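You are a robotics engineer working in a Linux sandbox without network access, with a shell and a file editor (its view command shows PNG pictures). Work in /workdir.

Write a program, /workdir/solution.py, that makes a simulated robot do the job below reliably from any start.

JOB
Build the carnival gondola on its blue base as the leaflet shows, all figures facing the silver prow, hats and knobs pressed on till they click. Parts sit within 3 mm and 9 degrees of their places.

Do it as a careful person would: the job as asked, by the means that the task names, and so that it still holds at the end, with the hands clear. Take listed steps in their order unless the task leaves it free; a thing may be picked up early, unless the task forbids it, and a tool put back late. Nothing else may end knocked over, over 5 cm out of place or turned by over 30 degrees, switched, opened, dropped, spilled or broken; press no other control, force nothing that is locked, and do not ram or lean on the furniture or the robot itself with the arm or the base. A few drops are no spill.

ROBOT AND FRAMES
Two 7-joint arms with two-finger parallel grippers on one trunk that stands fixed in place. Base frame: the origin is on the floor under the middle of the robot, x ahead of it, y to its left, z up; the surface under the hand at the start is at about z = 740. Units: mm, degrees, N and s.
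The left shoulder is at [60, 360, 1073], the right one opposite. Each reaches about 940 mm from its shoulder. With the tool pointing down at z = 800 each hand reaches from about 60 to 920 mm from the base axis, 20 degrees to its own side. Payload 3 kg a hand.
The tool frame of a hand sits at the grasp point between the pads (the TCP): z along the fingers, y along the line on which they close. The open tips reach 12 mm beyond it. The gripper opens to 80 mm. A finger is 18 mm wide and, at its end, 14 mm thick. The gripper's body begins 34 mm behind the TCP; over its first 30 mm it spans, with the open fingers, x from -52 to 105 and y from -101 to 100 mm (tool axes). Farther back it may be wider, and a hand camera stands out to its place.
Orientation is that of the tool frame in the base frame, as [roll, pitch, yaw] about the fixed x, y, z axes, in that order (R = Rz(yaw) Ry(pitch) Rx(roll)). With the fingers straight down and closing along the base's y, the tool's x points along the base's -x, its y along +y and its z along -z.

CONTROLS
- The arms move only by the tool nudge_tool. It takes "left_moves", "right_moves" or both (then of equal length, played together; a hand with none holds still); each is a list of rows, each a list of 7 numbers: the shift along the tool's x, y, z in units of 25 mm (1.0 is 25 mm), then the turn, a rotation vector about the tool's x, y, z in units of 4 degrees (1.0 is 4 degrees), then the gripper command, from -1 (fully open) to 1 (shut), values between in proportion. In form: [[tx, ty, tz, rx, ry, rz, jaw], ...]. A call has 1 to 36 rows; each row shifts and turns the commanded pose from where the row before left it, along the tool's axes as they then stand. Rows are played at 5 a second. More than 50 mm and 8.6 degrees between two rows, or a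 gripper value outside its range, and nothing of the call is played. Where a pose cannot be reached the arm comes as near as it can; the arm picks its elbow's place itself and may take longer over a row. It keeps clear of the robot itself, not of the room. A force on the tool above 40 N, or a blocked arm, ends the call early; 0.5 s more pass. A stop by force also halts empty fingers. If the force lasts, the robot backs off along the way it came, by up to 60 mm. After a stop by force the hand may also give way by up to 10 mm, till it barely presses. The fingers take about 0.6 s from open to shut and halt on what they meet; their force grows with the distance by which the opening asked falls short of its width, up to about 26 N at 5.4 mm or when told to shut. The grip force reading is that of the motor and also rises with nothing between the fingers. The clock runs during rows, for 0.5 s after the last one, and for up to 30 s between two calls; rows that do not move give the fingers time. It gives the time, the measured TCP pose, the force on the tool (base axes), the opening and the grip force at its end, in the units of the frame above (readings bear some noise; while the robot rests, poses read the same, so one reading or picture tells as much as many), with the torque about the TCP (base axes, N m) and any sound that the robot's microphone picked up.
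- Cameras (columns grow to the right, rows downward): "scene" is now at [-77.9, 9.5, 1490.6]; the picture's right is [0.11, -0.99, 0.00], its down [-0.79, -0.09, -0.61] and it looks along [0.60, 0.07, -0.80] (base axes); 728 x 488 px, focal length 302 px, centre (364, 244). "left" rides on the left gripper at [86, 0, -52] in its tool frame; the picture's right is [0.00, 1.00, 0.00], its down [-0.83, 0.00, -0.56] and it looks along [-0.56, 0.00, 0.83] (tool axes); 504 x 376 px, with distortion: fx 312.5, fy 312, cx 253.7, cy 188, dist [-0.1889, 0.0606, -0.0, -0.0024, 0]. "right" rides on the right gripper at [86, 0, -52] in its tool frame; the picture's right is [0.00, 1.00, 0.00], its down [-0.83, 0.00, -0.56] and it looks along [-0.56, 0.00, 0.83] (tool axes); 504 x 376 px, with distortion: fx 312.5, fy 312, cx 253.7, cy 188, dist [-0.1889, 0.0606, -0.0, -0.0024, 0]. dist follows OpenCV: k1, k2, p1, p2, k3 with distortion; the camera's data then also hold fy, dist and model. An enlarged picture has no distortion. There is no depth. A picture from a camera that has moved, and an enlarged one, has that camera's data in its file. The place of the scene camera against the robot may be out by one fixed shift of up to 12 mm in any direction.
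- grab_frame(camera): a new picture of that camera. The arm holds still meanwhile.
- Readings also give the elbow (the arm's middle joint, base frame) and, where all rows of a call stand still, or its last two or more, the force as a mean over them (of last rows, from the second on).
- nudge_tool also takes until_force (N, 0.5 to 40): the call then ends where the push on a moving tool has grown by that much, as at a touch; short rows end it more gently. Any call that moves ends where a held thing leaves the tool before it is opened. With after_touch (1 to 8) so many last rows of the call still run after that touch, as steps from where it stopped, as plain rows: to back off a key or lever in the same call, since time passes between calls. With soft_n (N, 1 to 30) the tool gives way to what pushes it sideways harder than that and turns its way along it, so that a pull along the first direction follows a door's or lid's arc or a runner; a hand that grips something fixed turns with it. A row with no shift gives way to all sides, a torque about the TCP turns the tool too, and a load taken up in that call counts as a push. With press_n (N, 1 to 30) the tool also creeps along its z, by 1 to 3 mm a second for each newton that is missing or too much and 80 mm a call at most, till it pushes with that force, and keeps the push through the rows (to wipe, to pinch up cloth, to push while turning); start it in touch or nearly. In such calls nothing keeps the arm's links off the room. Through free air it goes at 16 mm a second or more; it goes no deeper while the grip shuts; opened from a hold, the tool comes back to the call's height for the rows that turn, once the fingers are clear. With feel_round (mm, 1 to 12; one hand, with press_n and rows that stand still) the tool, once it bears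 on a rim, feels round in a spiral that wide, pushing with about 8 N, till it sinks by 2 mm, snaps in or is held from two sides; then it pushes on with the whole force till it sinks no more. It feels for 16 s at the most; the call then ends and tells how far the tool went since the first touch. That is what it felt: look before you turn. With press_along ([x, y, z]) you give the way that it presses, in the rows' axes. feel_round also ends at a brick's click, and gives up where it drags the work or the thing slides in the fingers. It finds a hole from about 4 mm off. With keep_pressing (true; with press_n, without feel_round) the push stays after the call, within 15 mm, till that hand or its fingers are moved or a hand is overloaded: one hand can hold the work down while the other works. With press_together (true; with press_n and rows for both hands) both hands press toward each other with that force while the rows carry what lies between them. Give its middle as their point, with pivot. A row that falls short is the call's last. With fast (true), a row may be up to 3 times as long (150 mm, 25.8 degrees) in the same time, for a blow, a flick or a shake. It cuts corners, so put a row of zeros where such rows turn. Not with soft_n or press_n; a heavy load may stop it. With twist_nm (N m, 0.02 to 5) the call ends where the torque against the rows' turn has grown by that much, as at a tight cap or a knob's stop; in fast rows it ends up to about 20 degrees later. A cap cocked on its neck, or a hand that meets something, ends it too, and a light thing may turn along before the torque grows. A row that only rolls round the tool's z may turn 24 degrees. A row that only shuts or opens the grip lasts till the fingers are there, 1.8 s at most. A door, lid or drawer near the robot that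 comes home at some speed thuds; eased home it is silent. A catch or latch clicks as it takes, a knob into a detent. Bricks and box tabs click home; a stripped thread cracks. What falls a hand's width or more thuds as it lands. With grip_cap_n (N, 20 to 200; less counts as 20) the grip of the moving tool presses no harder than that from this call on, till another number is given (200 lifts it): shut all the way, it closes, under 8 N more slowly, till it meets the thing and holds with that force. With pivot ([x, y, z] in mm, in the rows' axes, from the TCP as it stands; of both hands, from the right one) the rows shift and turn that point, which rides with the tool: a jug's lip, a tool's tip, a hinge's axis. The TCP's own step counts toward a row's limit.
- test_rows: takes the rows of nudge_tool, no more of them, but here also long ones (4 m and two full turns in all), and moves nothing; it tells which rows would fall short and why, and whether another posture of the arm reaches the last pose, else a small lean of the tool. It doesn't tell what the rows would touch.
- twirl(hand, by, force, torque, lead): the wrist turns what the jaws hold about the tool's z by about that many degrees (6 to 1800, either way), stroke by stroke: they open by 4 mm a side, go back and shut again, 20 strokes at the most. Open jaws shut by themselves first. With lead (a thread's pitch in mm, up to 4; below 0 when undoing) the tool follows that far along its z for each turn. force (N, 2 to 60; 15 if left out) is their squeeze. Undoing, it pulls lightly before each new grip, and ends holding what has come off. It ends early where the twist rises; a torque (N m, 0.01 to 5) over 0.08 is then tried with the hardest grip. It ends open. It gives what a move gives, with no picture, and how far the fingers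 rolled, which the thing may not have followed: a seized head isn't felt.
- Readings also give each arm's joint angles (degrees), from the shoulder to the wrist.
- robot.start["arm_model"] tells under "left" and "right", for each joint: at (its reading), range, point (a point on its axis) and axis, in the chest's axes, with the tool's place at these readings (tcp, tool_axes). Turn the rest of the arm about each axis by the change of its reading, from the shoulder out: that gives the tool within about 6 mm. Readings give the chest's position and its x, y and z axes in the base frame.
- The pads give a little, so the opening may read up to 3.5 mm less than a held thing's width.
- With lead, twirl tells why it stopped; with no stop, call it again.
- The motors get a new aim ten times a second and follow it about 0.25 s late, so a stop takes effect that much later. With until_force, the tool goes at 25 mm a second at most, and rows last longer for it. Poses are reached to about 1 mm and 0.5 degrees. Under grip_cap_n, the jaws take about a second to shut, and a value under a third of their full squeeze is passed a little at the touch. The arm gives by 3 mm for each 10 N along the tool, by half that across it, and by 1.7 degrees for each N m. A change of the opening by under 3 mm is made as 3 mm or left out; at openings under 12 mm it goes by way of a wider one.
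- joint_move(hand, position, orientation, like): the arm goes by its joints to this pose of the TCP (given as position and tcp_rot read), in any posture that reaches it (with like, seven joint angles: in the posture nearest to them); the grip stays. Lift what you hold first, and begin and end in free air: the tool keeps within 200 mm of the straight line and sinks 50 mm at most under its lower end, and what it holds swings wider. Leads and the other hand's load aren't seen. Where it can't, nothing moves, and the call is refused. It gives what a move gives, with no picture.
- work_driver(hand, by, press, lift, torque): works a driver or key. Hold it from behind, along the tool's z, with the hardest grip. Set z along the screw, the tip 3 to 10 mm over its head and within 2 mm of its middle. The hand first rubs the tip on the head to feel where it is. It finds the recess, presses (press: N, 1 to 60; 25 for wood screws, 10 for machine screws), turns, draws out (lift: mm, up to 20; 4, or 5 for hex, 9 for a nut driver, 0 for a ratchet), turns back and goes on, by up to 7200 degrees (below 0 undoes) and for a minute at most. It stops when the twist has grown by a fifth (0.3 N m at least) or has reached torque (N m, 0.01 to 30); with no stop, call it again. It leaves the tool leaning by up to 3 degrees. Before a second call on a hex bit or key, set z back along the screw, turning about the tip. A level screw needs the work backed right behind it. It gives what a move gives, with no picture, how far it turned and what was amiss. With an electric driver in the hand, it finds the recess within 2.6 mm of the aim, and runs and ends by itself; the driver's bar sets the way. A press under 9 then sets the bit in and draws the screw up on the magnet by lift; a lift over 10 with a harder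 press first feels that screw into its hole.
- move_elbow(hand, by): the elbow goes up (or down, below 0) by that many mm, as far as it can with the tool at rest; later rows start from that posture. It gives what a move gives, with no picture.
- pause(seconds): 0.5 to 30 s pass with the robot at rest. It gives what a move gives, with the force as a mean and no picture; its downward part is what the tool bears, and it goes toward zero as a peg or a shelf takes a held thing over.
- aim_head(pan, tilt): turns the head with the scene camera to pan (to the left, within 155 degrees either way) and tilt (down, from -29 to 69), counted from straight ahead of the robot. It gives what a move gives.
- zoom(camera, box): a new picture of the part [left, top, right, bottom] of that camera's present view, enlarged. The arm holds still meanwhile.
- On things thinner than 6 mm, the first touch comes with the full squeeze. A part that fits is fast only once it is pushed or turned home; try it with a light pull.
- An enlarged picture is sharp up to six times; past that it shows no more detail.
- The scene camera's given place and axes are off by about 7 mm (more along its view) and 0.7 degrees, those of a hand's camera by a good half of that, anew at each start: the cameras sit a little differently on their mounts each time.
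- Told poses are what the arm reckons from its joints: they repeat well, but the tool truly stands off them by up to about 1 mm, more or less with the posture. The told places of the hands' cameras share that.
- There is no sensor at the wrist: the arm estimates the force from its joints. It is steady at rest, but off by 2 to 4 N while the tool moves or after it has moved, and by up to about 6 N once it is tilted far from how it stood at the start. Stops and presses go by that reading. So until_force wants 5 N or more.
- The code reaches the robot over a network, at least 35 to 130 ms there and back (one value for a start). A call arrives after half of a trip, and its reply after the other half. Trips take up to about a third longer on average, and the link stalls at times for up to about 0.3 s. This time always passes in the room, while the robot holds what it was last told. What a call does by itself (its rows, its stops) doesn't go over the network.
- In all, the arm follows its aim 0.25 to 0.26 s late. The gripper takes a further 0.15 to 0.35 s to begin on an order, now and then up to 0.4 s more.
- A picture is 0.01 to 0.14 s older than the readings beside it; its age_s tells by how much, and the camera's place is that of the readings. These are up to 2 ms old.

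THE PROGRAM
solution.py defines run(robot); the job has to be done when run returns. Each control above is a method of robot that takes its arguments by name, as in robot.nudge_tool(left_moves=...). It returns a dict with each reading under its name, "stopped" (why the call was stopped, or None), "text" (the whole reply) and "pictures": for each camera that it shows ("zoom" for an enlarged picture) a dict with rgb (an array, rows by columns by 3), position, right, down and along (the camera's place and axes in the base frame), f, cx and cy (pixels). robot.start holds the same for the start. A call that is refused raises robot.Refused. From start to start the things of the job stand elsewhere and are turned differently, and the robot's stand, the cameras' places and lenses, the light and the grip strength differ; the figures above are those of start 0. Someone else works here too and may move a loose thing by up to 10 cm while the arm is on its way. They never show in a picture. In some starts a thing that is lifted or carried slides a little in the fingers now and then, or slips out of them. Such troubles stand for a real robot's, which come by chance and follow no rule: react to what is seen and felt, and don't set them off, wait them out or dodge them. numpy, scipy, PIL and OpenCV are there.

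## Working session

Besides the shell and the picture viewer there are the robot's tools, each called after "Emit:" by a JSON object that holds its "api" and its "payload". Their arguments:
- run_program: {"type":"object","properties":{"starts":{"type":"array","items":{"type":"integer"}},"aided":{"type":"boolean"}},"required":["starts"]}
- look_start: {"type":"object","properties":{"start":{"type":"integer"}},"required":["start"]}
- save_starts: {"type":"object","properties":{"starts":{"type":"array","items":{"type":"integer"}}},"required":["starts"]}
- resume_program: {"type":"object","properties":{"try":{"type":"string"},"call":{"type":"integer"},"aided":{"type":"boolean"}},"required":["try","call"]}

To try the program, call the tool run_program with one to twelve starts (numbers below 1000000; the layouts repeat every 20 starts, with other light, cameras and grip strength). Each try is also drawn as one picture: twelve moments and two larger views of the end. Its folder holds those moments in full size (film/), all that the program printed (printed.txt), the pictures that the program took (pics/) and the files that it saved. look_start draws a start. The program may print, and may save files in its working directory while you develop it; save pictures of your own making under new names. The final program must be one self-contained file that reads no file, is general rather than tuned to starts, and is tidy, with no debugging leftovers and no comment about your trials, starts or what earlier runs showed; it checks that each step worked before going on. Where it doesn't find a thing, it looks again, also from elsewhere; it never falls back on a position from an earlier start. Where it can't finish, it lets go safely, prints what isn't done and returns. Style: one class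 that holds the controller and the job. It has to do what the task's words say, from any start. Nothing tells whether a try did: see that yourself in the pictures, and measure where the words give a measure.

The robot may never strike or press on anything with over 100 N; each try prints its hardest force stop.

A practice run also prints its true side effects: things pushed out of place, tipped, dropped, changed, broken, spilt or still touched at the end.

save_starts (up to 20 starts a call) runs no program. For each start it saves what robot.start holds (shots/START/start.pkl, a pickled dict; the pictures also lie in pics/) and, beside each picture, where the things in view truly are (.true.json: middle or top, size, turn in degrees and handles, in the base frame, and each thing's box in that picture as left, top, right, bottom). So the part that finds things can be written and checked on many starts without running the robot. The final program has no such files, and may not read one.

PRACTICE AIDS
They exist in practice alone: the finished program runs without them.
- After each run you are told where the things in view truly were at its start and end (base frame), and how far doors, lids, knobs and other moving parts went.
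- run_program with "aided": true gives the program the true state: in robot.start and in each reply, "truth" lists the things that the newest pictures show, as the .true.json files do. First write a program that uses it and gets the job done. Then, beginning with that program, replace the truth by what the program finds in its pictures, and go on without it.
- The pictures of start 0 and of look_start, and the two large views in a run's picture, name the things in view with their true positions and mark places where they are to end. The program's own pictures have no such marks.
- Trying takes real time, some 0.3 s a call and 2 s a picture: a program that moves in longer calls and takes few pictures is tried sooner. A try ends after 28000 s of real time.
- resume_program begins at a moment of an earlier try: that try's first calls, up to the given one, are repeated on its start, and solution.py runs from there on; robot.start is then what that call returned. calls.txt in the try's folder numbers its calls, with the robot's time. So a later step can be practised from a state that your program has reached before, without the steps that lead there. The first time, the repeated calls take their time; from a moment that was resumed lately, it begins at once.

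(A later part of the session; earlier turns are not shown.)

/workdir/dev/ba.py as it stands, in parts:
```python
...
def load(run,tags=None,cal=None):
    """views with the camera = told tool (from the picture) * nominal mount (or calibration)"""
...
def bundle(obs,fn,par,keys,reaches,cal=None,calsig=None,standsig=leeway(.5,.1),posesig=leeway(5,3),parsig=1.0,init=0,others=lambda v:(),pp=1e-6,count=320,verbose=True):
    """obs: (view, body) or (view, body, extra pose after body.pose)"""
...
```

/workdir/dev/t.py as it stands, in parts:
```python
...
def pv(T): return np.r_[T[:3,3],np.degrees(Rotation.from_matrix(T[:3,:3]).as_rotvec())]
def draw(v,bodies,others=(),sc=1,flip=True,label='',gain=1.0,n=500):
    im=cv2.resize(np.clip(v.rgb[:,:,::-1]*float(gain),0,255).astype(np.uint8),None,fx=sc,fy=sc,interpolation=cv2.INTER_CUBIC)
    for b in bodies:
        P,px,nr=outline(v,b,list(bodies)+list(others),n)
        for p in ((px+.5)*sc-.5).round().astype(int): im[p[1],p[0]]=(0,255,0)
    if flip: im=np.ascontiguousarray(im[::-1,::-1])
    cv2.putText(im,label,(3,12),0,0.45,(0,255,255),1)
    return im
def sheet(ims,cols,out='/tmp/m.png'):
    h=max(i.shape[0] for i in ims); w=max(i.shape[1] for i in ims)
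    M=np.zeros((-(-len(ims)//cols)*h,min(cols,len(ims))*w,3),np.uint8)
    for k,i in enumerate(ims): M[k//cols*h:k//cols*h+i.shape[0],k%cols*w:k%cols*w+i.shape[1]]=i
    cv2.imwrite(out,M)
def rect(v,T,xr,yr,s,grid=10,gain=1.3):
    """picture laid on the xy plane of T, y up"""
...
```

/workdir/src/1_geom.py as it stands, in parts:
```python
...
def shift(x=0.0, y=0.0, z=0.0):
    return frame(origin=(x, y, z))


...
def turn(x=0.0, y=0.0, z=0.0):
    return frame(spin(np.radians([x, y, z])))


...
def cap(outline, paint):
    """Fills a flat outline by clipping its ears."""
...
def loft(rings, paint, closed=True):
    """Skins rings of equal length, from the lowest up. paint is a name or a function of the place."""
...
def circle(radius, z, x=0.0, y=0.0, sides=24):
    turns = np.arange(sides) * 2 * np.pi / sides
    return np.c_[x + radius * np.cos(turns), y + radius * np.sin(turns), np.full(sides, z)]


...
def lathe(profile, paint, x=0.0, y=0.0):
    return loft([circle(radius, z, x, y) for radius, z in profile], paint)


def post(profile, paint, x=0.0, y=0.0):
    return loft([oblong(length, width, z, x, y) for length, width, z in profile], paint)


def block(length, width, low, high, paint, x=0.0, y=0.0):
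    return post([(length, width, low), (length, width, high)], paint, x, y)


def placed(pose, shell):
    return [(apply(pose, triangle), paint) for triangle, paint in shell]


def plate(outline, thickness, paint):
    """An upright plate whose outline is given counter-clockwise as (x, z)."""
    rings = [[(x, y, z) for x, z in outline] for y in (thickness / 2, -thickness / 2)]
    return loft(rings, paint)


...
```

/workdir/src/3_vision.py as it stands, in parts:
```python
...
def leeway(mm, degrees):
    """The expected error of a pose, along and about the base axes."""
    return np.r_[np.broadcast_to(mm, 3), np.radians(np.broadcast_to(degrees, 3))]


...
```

View /tmp/m.png

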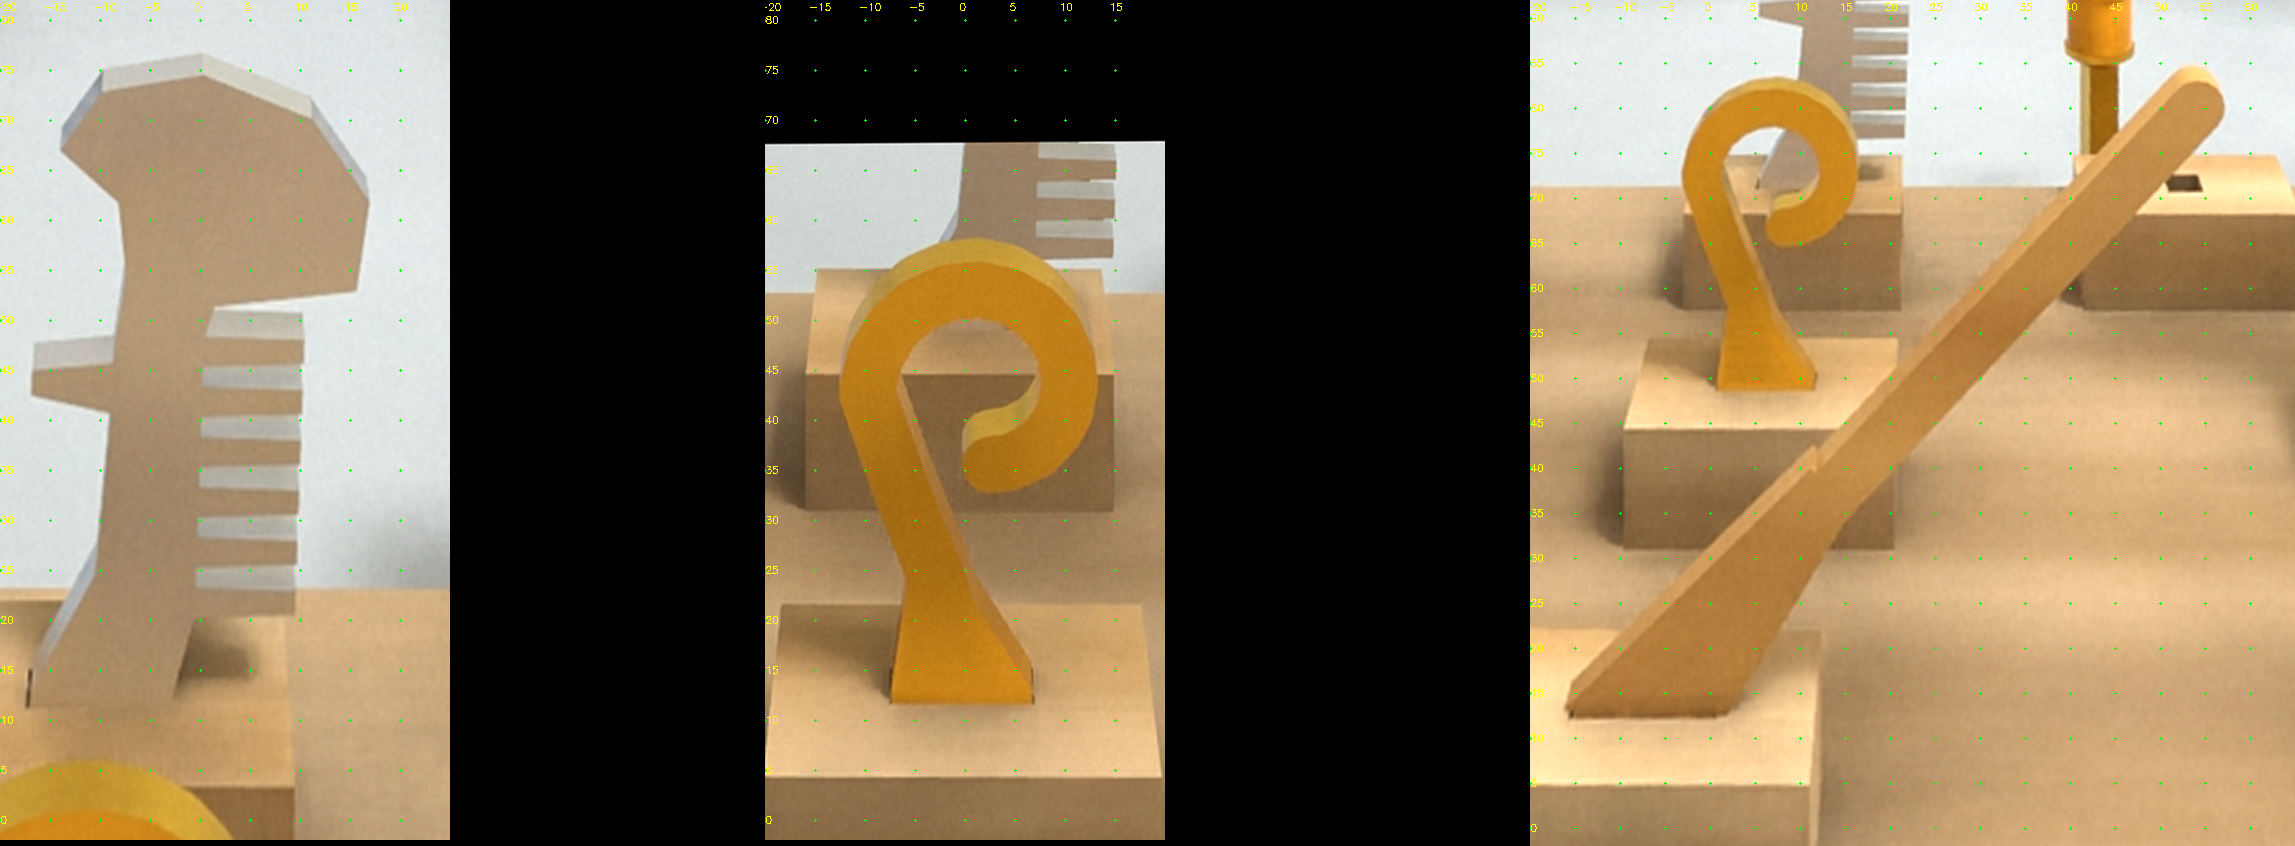

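```bash
cd /workdir && cat > /tmp/a.py <<'E'
exec(open('/workdir/dev/ba.py').read())
cal=pickle.load(open('dev/cal.pkl','rb'))
def up(x,y,z,yaw): return shift(x,y,z)@turn(z=yaw)@turn(x=90)
V=load('008_start2',None,cal)
ims=[rect(V[3],up(500,-128,1040-62,180),(-22,20),(-3,60),10,5,1.3),rect(V[8],up(500,-128,1040-51,180),(-20,20),(-3,60),10,5,1.3),rect(V[13],up(500,-128,1040-53,180),(-45,10),(-3,60),10,5,1.3),rect(V[23],up(500,-130,1040-39,180),(-12,12),(-3,60),10,5,1.3)]
w=np.hstack([i for i in ims]); cv2.imwrite('/tmp/m.png',w)
ims=[rect(V[18],up(500,-130,1040-90,180),(-12,12),(-3,87),7,5,1.3),rect(V[28],up(500,130,1040-39,0),(-15,15),(-3,39),15,5,1.3),rect(V[35],up(500,130,1040-15,0),(-18,18),(-3,39),15,5,1.3),rect(V[41],up(500,130,1040-17,0),(-20,20),(-3,39),15,5,2.3)]
w=np.hstack([i[:630] for i in ims]); cv2.imwrite('/tmp/m2.png',w)
E
python3 /tmp/a.py
```

```text
(no output)
```

View /tmp/m.png

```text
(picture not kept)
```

View /tmp/m2.png

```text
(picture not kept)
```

```bash
cd /workdir && cat > /tmp/a.py <<'E'
exec(open('/workdir/dev/ba.py').read())
cal=pickle.load(open('dev/cal.pkl','rb'))
V=load('004_start2',None,cal)
ims=[draw(V[k],[],gain=1.3,label=str(k))[:,110:394] for k in list(range(22,42))]
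sheet(ims,5)
ims=[draw(V[k],[],gain=1.5,label=str(k))[:,70:434] for k in [3,4,5,14,15,16,17,18,19,20,42,43,44,45,46,47]]
sheet(ims,4,'/tmp/m2.png')
E
python3 /tmp/a.py
```

```text
(no output)
```

View /tmp/m.png

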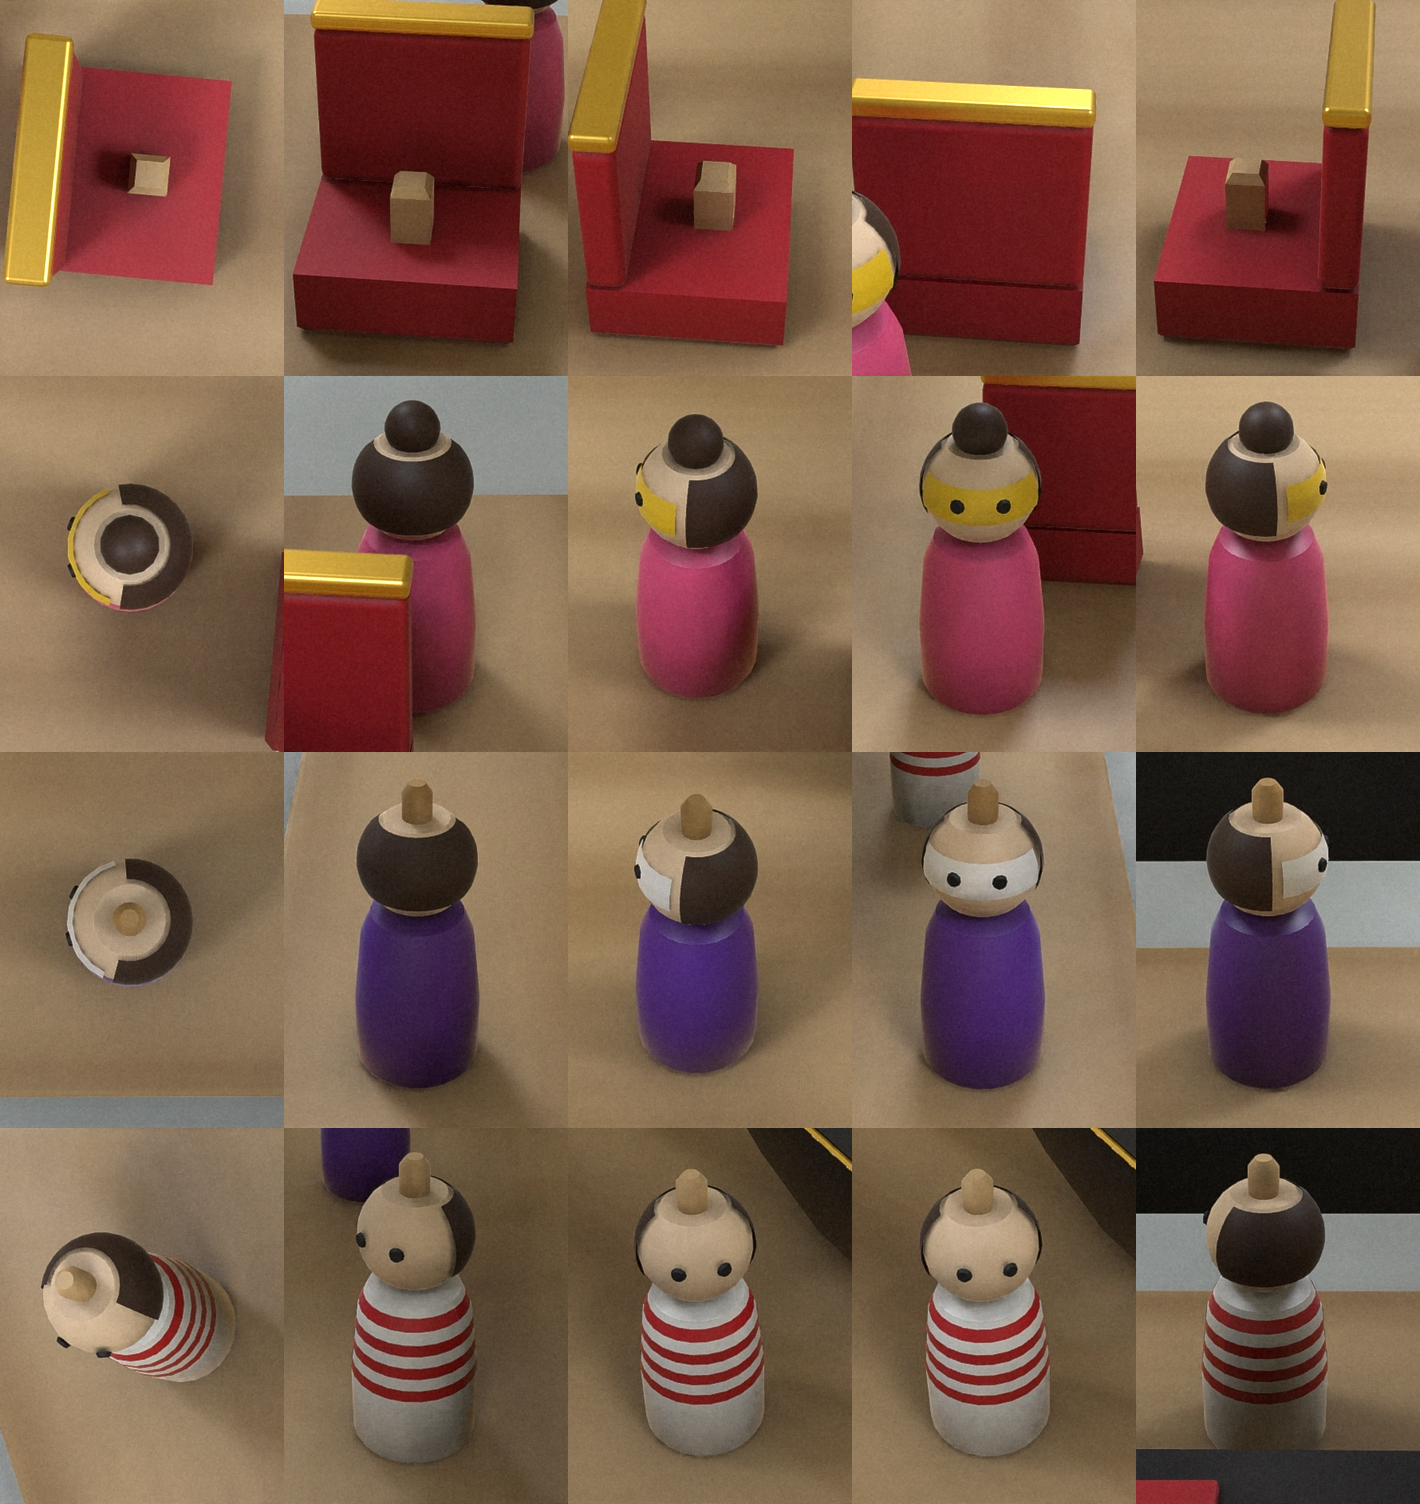

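View /tmp/m2.png

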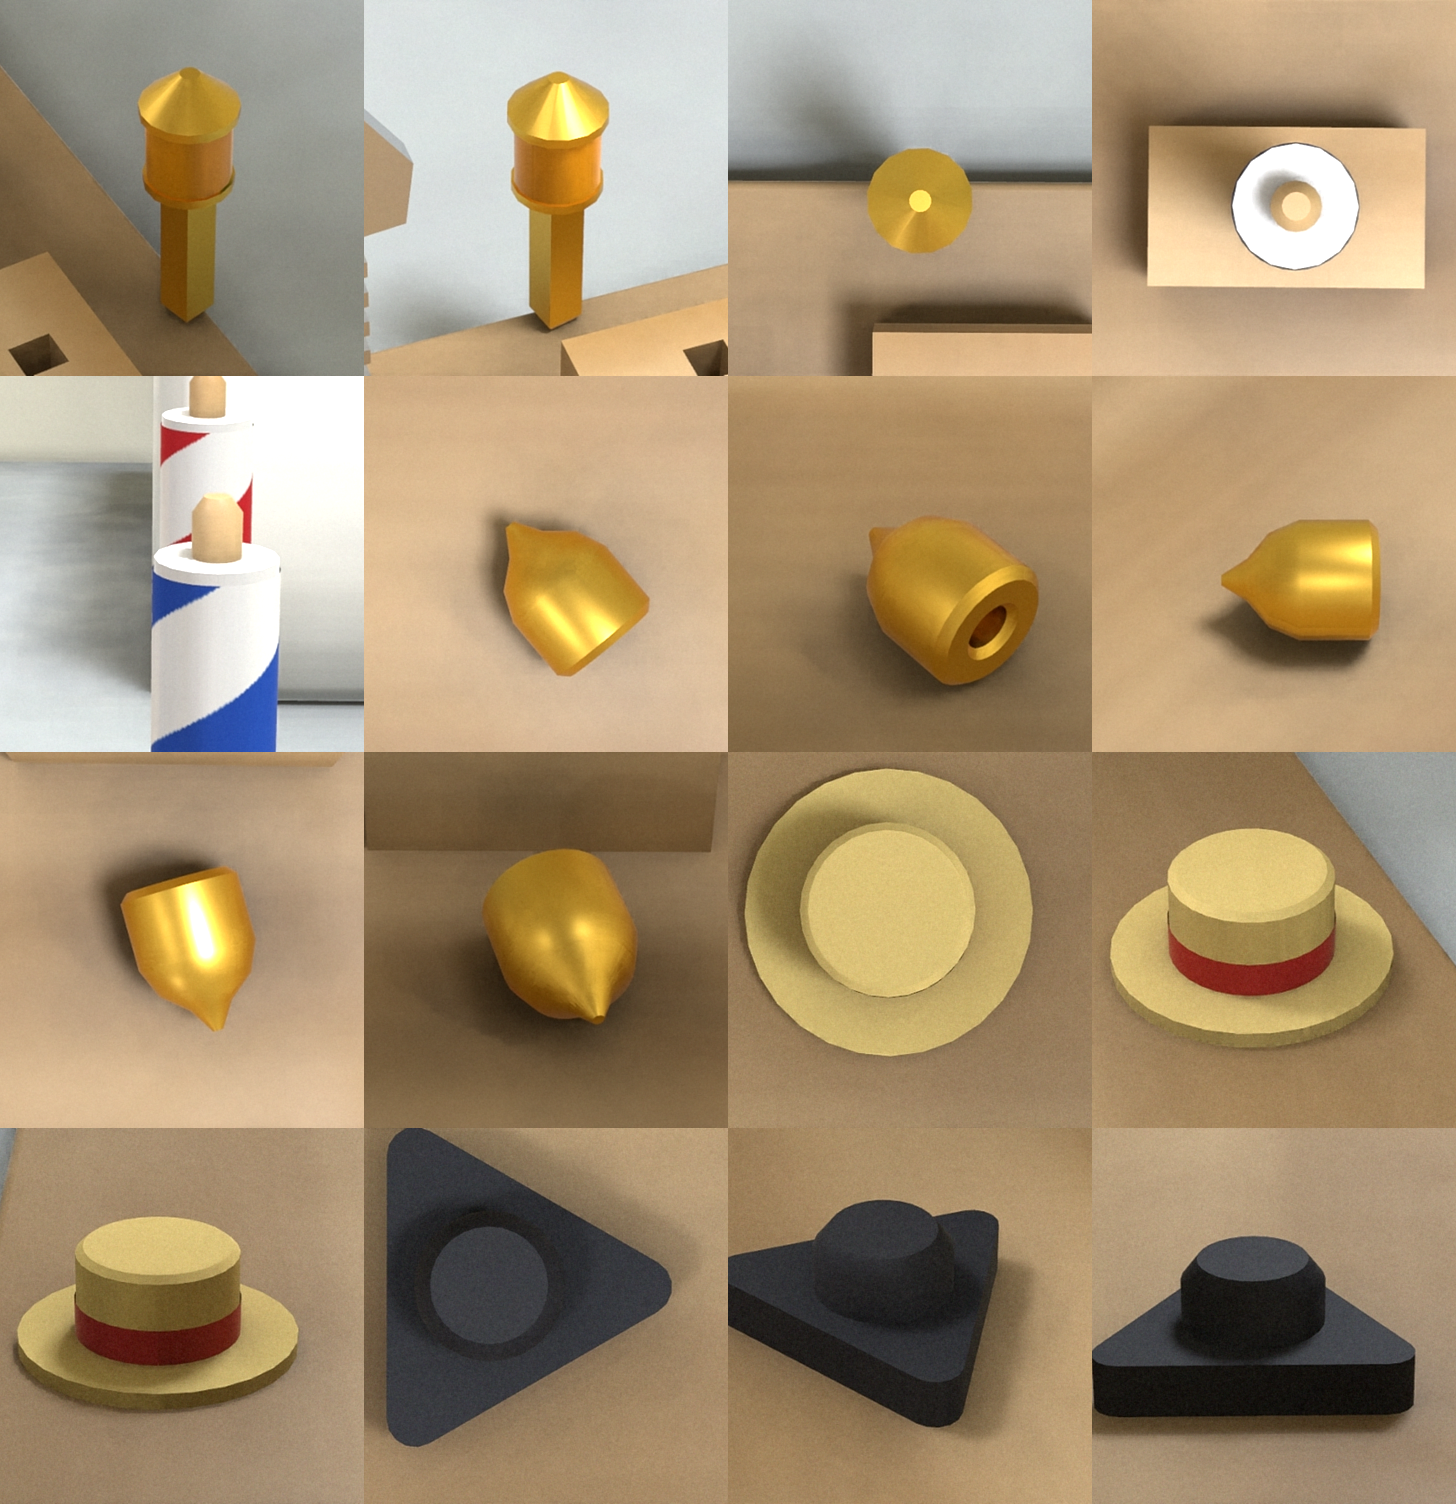

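```bash
cd /workdir && cat > dev/fit_parts.py <<'E'
exec(open('/workdir/dev/ba.py').read())
cal=pickle.load(open('dev/cal.pkl','rb'))
A=load('004_start2',None,cal); B=load('008_start2',None,cal)
which=sys.argv[1:]
ims=[]
def go(name,fn,par,groups,fix=(),sig=leeway(3,[.05,.05,3])):
    if name not in which: return
    print('==',name)
    obs=[];bs=[]
    for T,vs in groups:
        b=Record(pose=T); bs.append(b); obs+=[(v,b) for v in vs]
    keys=[k for k in par if k not in fix]
    bundle(obs,fn,par,[],[2,1.5,1,1],verbose=False,posesig=sig,standsig=leeway(.3,.06))
    par,moved,sd=bundle(obs,fn,par,keys,[1,1,.7,.5,.4,.3,.2,.2],verbose=False,posesig=sig,standsig=leeway(.3,.06),parsig=.7,count=500)
    for b in bs: print(pv(b.pose))
    ims.extend(draw(v,[b],gain=1.4,n=350)[:,70:434] for v,b in obs[:6])
def pts(q,n): return [(q[f'x{i}'],q[f'z{i}']) for i in range(n)]
def mk(P): return {k:v for i,(x,z) in enumerate(P) for k,v in ((f'x{i}',x),(f'z{i}',z))}
def at(x,y,z,yaw=0,lean=0): return shift(x,y,z)@turn(z=yaw)@turn(y=lean)
# comb
P=[(7,13.5),(10,52.3),(24,54.5),(25,63.4),(19,71.4),(8,75.5),(-2,73.4),(-6,67.5),(0,62.2),(.7,56),(0,46.5),(-8,45.5),(-8,43),(0,41.5),(-1.1,25.5),(-7,13.5)]
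def comb(q):
    p=Record(**q); o=pts(q,16)
    teeth=[(x,z+5*k) for k in range(6) for x,z in ((p.ta,p.t0),(p.tb,p.t1),(p.tb,p.t2),(p.ta,p.t3))]
    return plate([(-7,p.c),(7,p.c)]+o[:1]+teeth+o[1:],p.th,'silver')+post([(14-2*p.cc,p.th-2*p.cc,0),(14,p.th,p.c)],'silver')
go('comb',comb,dict(mk(P),ta=9,tb=19,t0=21.3,t1=22,t2=24.3,t3=24.6,th=4,c=1.2,cc=1),[(at(583,-259.7,755,-90,2),A[0:3]),(at(513.3,-130,978,180,2),B[2:5])],sig=leeway(3,2))
P=[(7,13.5),(1,23),(-6.5,44),(-12,43),(-5.5,25),(-7,13.5)]
def curl(q):
    p=Record(**q); o=pts(q,6)
    def arc(a,d): 
        s=(180-a)/270; r=p.r0+p.r1*s+p.r2*s*s+d; return (p.cx+r*np.cos(np.radians(a)),p.cz+r*np.sin(np.radians(a)))
    an=np.linspace(160,-80,13)
    e=np.array(arc(-80,0)); end=[tuple(e+p.w*np.array([np.cos(np.radians(a)),np.sin(np.radians(a))])) for a in (145,190,235)]
    return plate([(-7,p.c),(7,p.c)]+o[:3]+[arc(a,-p.w) for a in an]+end+[arc(a,p.w) for a in an[::-1]]+o[3:],p.th,'gold')+post([(14-2*p.cc,p.th-2*p.cc,0),(14,p.th,p.c)],'gold')
go('curl',curl,dict(mk(P),cx=1.2,cz=44.3,r0=10.3,r1=-2.3,r2=0,w=2.8,th=4,c=1.2,cc=1),[(at(523,-259.7,755,-90,0),A[6:9]),(at(502.4,-130,978,180,0),B[7:10])],sig=leeway(3,2))
P=[(8,13),(9,13),(21,36),(63,80.5),(63.8,83.2),(61.8,85.6),(58.8,85),(17,40.5),(16.3,40.5),(-9,13),(-8,13)]
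def oar(q):
    p=Record(**q)
    return plate([(-8,p.c),(8,p.c)]+pts(q,11),p.th,'wood')+post([(16-2*p.cc,p.th-2*p.cc,0),(16,p.th,p.c)],'wood')
go('oar',oar,dict(mk(P),th=4,c=1.2,cc=1),[(at(463,-252.5,754.8,-90,3),A[9:12]),(at(533.5,-130,987,180,3),B[12:15])],sig=leeway(3,2))
P=[(7,26),(7,27.5),(6.5,27.6),(6.5,39),(7.5,39.1),(7.5,40.5),(1.5,48)]
def lantern(q):
    p=Record(**q)
    return post([(p.s0,p.s0,0),(p.s,p.s,p.c),(p.s,p.s,26)],'gold')+lathe([(p.r0,p.z0),(p.r0,p.z1),(p.r1,p.z1),(p.r1,p.z2),(p.r2,p.z2),(p.r2,p.z3),(p.r3,p.z4)],'gold')
go('lantern',lantern,dict(s0=4,s=6,c=1.3,r0=7,z0=26,z1=27.5,r1=6.5,z2=39,r2=7.5,z3=40.5,r3=1.5,z4=48),[(at(615,-318,750.7,-77),A[3:6]),(at(500.6,-130,1000.5,0),B[22:25])],sig=leeway(3,[1,1,3]))
P=[(6,0),(7,1),(7,9),(5.5,12),(2.2,15),(.6,18)]
def knob(q): return lathe(pts(q,6),'gold')+cap(circle(q['h'],-.01)[::-1],'hole')
def lying(x,y,a): return shift(x,y,757.7)@turn(z=a)@turn(y=90)@shift(0,0,-9)
go('knob',knob,dict(mk(P),h=3),[(lying(399,-363,40),A[16:19]),(lying(429,-255,-163),A[19:22])],fix=['z0'],sig=leeway(3,[1,1,5]))
def straw(q):
    p=Record(**q); return lathe([(p.r0,0),(p.r0,p.z0),(p.r1,p.z0),(p.r1,p.z1),(p.r1,p.z2),(p.r2,p.z3)],lambda a:'red' if p.z0+.1<a[2]<p.z1 else 'straw')
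go('straw',straw,dict(r0=13,z0=1.8,r1=7.5,z1=5,z2=9.3,r2=7,z3=10),[(at(600,244,750.7),A[42:45]),(at(499,130,1025.6),B[33:36])],sig=leeway(3,[1,1,.01]))
def black(q):
    p=Record(**q)
    ring=lambda z:[(p.d*np.cos(np.radians(a))+p.r*np.cos(np.radians(a+b)),p.d*np.sin(np.radians(a))+p.r*np.sin(np.radians(a+b)),z) for a in (0,120,240) for b in (-60,-20,20,60)]
    return loft([ring(0),ring(p.z0)],'black')+lathe([(p.r1,p.z0),(p.r1,p.z1),(p.r2,p.z2)],'black')
go('black',black,dict(d=13,r=2.5,z0=4.6,r1=6.5,z1=9,r2=5,z2=11),[(at(533,332.5,750.7,-90),A[45:48]),(at(499.6,130,1021.5,-90),B[39:42])],sig=leeway(3,[1,1,3]))
def pole(q):
    p=Record(**q); return lathe([(p.r0,0),(p.r,p.c),(p.r,p.z0),(p.r1,p.z0),(p.r1,p.z1),(p.r2,p.z2)],'white')
go('pole',pole,dict(r0=4.5,c=1.2,r=5.5,z0=104.5,r1=2.1,z1=108.7,r2=1.2,z2=110),[(at(468,-365,754.8),A[12:16]),(at(500.6,-130,949),B[18:20])],sig=leeway(3,[1,1,.01]))
def seat(q):
    p=Record(**q)
    return post([(p.l-2*p.cc,p.w-2*p.cc,0),(p.l,p.w,p.c),(p.l,p.w,p.h)],'red')+block(p.bl,p.bw,p.h,p.g0,'red',p.bx)+block(p.gl,p.gw,p.g0,p.g1,'gold',p.bx)+post([(6,6,p.h),(6,6,p.p0),(p.pt,p.pt,p.p1)],'wood',p.px)
go('seat',seat,dict(l=30,w=33,cc=1,c=1.3,h=12,bl=5,bw=33,g0=40,bx=-12.5,gl=6,gw=34,g1=43,p0=20,p1=22,pt=4,px=3),[(at(417,293,750.7,-96),A[22:27])])
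P=[(9.2,0),(10,1),(10,13),(8.7,24),(7.2,27.5),(4.5,30),(4.5,31),(7.2,33.3),(8.3,36),(8.4,38.3),(7.7,41),(6,43.3),(4.3,44.5),(2.1,44.55),(2.1,48.7),(1.2,50)]
def man(q):
    def paint(a): return 'hair' if a[0]<0 and q['z6']<a[2]<q['z11'] else 'skin' if a[2]>q['z5'] else 'purple'
    eyes=[t for s in (-1,1) for t in placed(turn(z=s*q['ea']*7)@shift(q['er'],0,q['ez'])@turn(y=90),cap(circle(q['e'],0,sides=10),'hair'))]
    return lathe(pts(q,len(P)),paint)+eyes
go('man',man,dict(mk(P),ea=23/7,er=8.9,ez=38,e=1.1),[(at(328,161,750.7,84),A[32:37]),(at(339,77,750.7,-129),A[37:40]+A[41:42]),(at(499.6,130,1001.5,90),B[28:30])],fix=['z0'],sig=leeway(3,[.3,.3,3]))
sheet(ims,6)
E
python3 dev/fit_parts.py comb curl oar lantern
```

```text
== comb
it 3 median |res| px 0.252

it 7 median |res| px 0.133
x0=6.98(+-0.10), z0=13.75(+-0.38), x1=9.94(+-0.39), z1=52.76(+-0.22), x2=23.93(+-0.19), z2=54.74(+-0.17), x3=25.02(+-0.19), z3=63.66(+-0.28), x4=19.03(+-0.29), z4=71.71(+-0.24), x5=8.00(+-0.36), z5=75.72(+-0.15), x6=-2.04(+-0.27), z6=73.72(+-0.18), x7=-5.99(+-0.19), z7=67.73(+-0.19), x8=0.04(+-0.24), z8=62.57(+-0.30), x9=0.86(+-0.18), z9=55.96(+-0.61), x10=0.07(+-0.18), z10=46.77(+-0.20), x11=-8.04(+-0.18), z11=45.77(+-0.19), x12=-7.99(+-0.38), z12=43.27(+-0.20), x13=0.02(+-0.13), z13=41.73(+-0.19), x14=-1.02(+-0.12), z14=25.79(+-0.27), x15=-7.02(+-0.12), z15=13.79(+-0.26), ta=9.01(+-0.09), tb=18.97(+-0.10), t0=21.77(+-0.08), t1=22.35(+-0.09), t2=24.77(+-0.09), t3=24.78(+-0.08), th=4.10, c=1.42, cc=0.96(+-0.18)
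[ 582.31 -259.15  754.98    1.54    1.67  -90.03]
[ 512.89 -128.99  977.98   -3.11   -0.5   179.45]
== curl
it 3 median |res| px 0.656

it 7 median |res| px 0.217
x0=7.44(+-0.22), z0=13.54(+-0.38), x1=1.26(+-0.29), z1=22.96(+-0.48), x2=-6.86(+-0.32), z2=43.81(+-0.44), x3=-12.40(+-0.30), z3=42.90(+-0.40), x4=-5.98(+-0.22), z4=25.62(+-0.45), x5=-6.55(+-0.21), z5=13.48(+-0.70), cx=1.60(+-0.29), cz=43.69(+-0.31), r0=11.01(+-0.14), r1=-2.77(+-0.46), r2=-0.93(+-0.46), w=2.85, th=4.06, c=1.53(+-0.57), cc=0.99(+-0.69)
[ 521.57 -259.24  756.33    0.8     0.77  -89.97]
[ 502.27 -130.1   977.68    3.46   -0.13  178.59]
== oar
it 3 median |res| px 0.675

it 7 median |res| px 0.154
x0=8.19(+-0.13), z0=12.84(+-0.29), x1=9.20(+-0.18), z1=13.01(+-0.28), x2=21.53(+-0.19), z2=35.07(+-0.22), x3=62.11(+-0.52), z3=81.31(+-0.56), x4=64.13(+-0.37), z4=83.15(+-0.32), x5=62.08(+-0.39), z5=85.31(+-0.33), x6=57.16(+-0.33), z6=84.69(+-0.27), x7=18.05(+-0.33), z7=40.31(+-0.36), x8=17.02(+-0.35), z8=40.36(+-0.36), x9=-8.83(+-0.30), z9=13.20(+-0.32), x10=-7.95(+-0.21), z10=13.00(+-0.70), th=4.06, c=1.49(+-0.12), cc=1.13(+-0.25)
[ 461.93 -252.64  756.27    1.84    1.32  -89.52]
[ 533.4  -129.89  986.71    2.77   -1.85 -178.37]
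== lantern
it 3 median |res| px 0.366

it 7 median |res| px 0.141
s0=5.90(+-0.14), s=6.03, c=1.29(+-0.69), r0=6.80, z0=26.41, z1=27.68, r1=6.49, z2=39.56(+-0.08), r2=7.45, z3=41.14(+-0.09), r3=1.12(+-0.21), z4=46.97(+-0.18)
[ 614.64 -317.13  751.6     0.02    0.17  -76.7 ]
[ 500.33 -129.98 1001.48    0.2    -0.01   -0.25]
```

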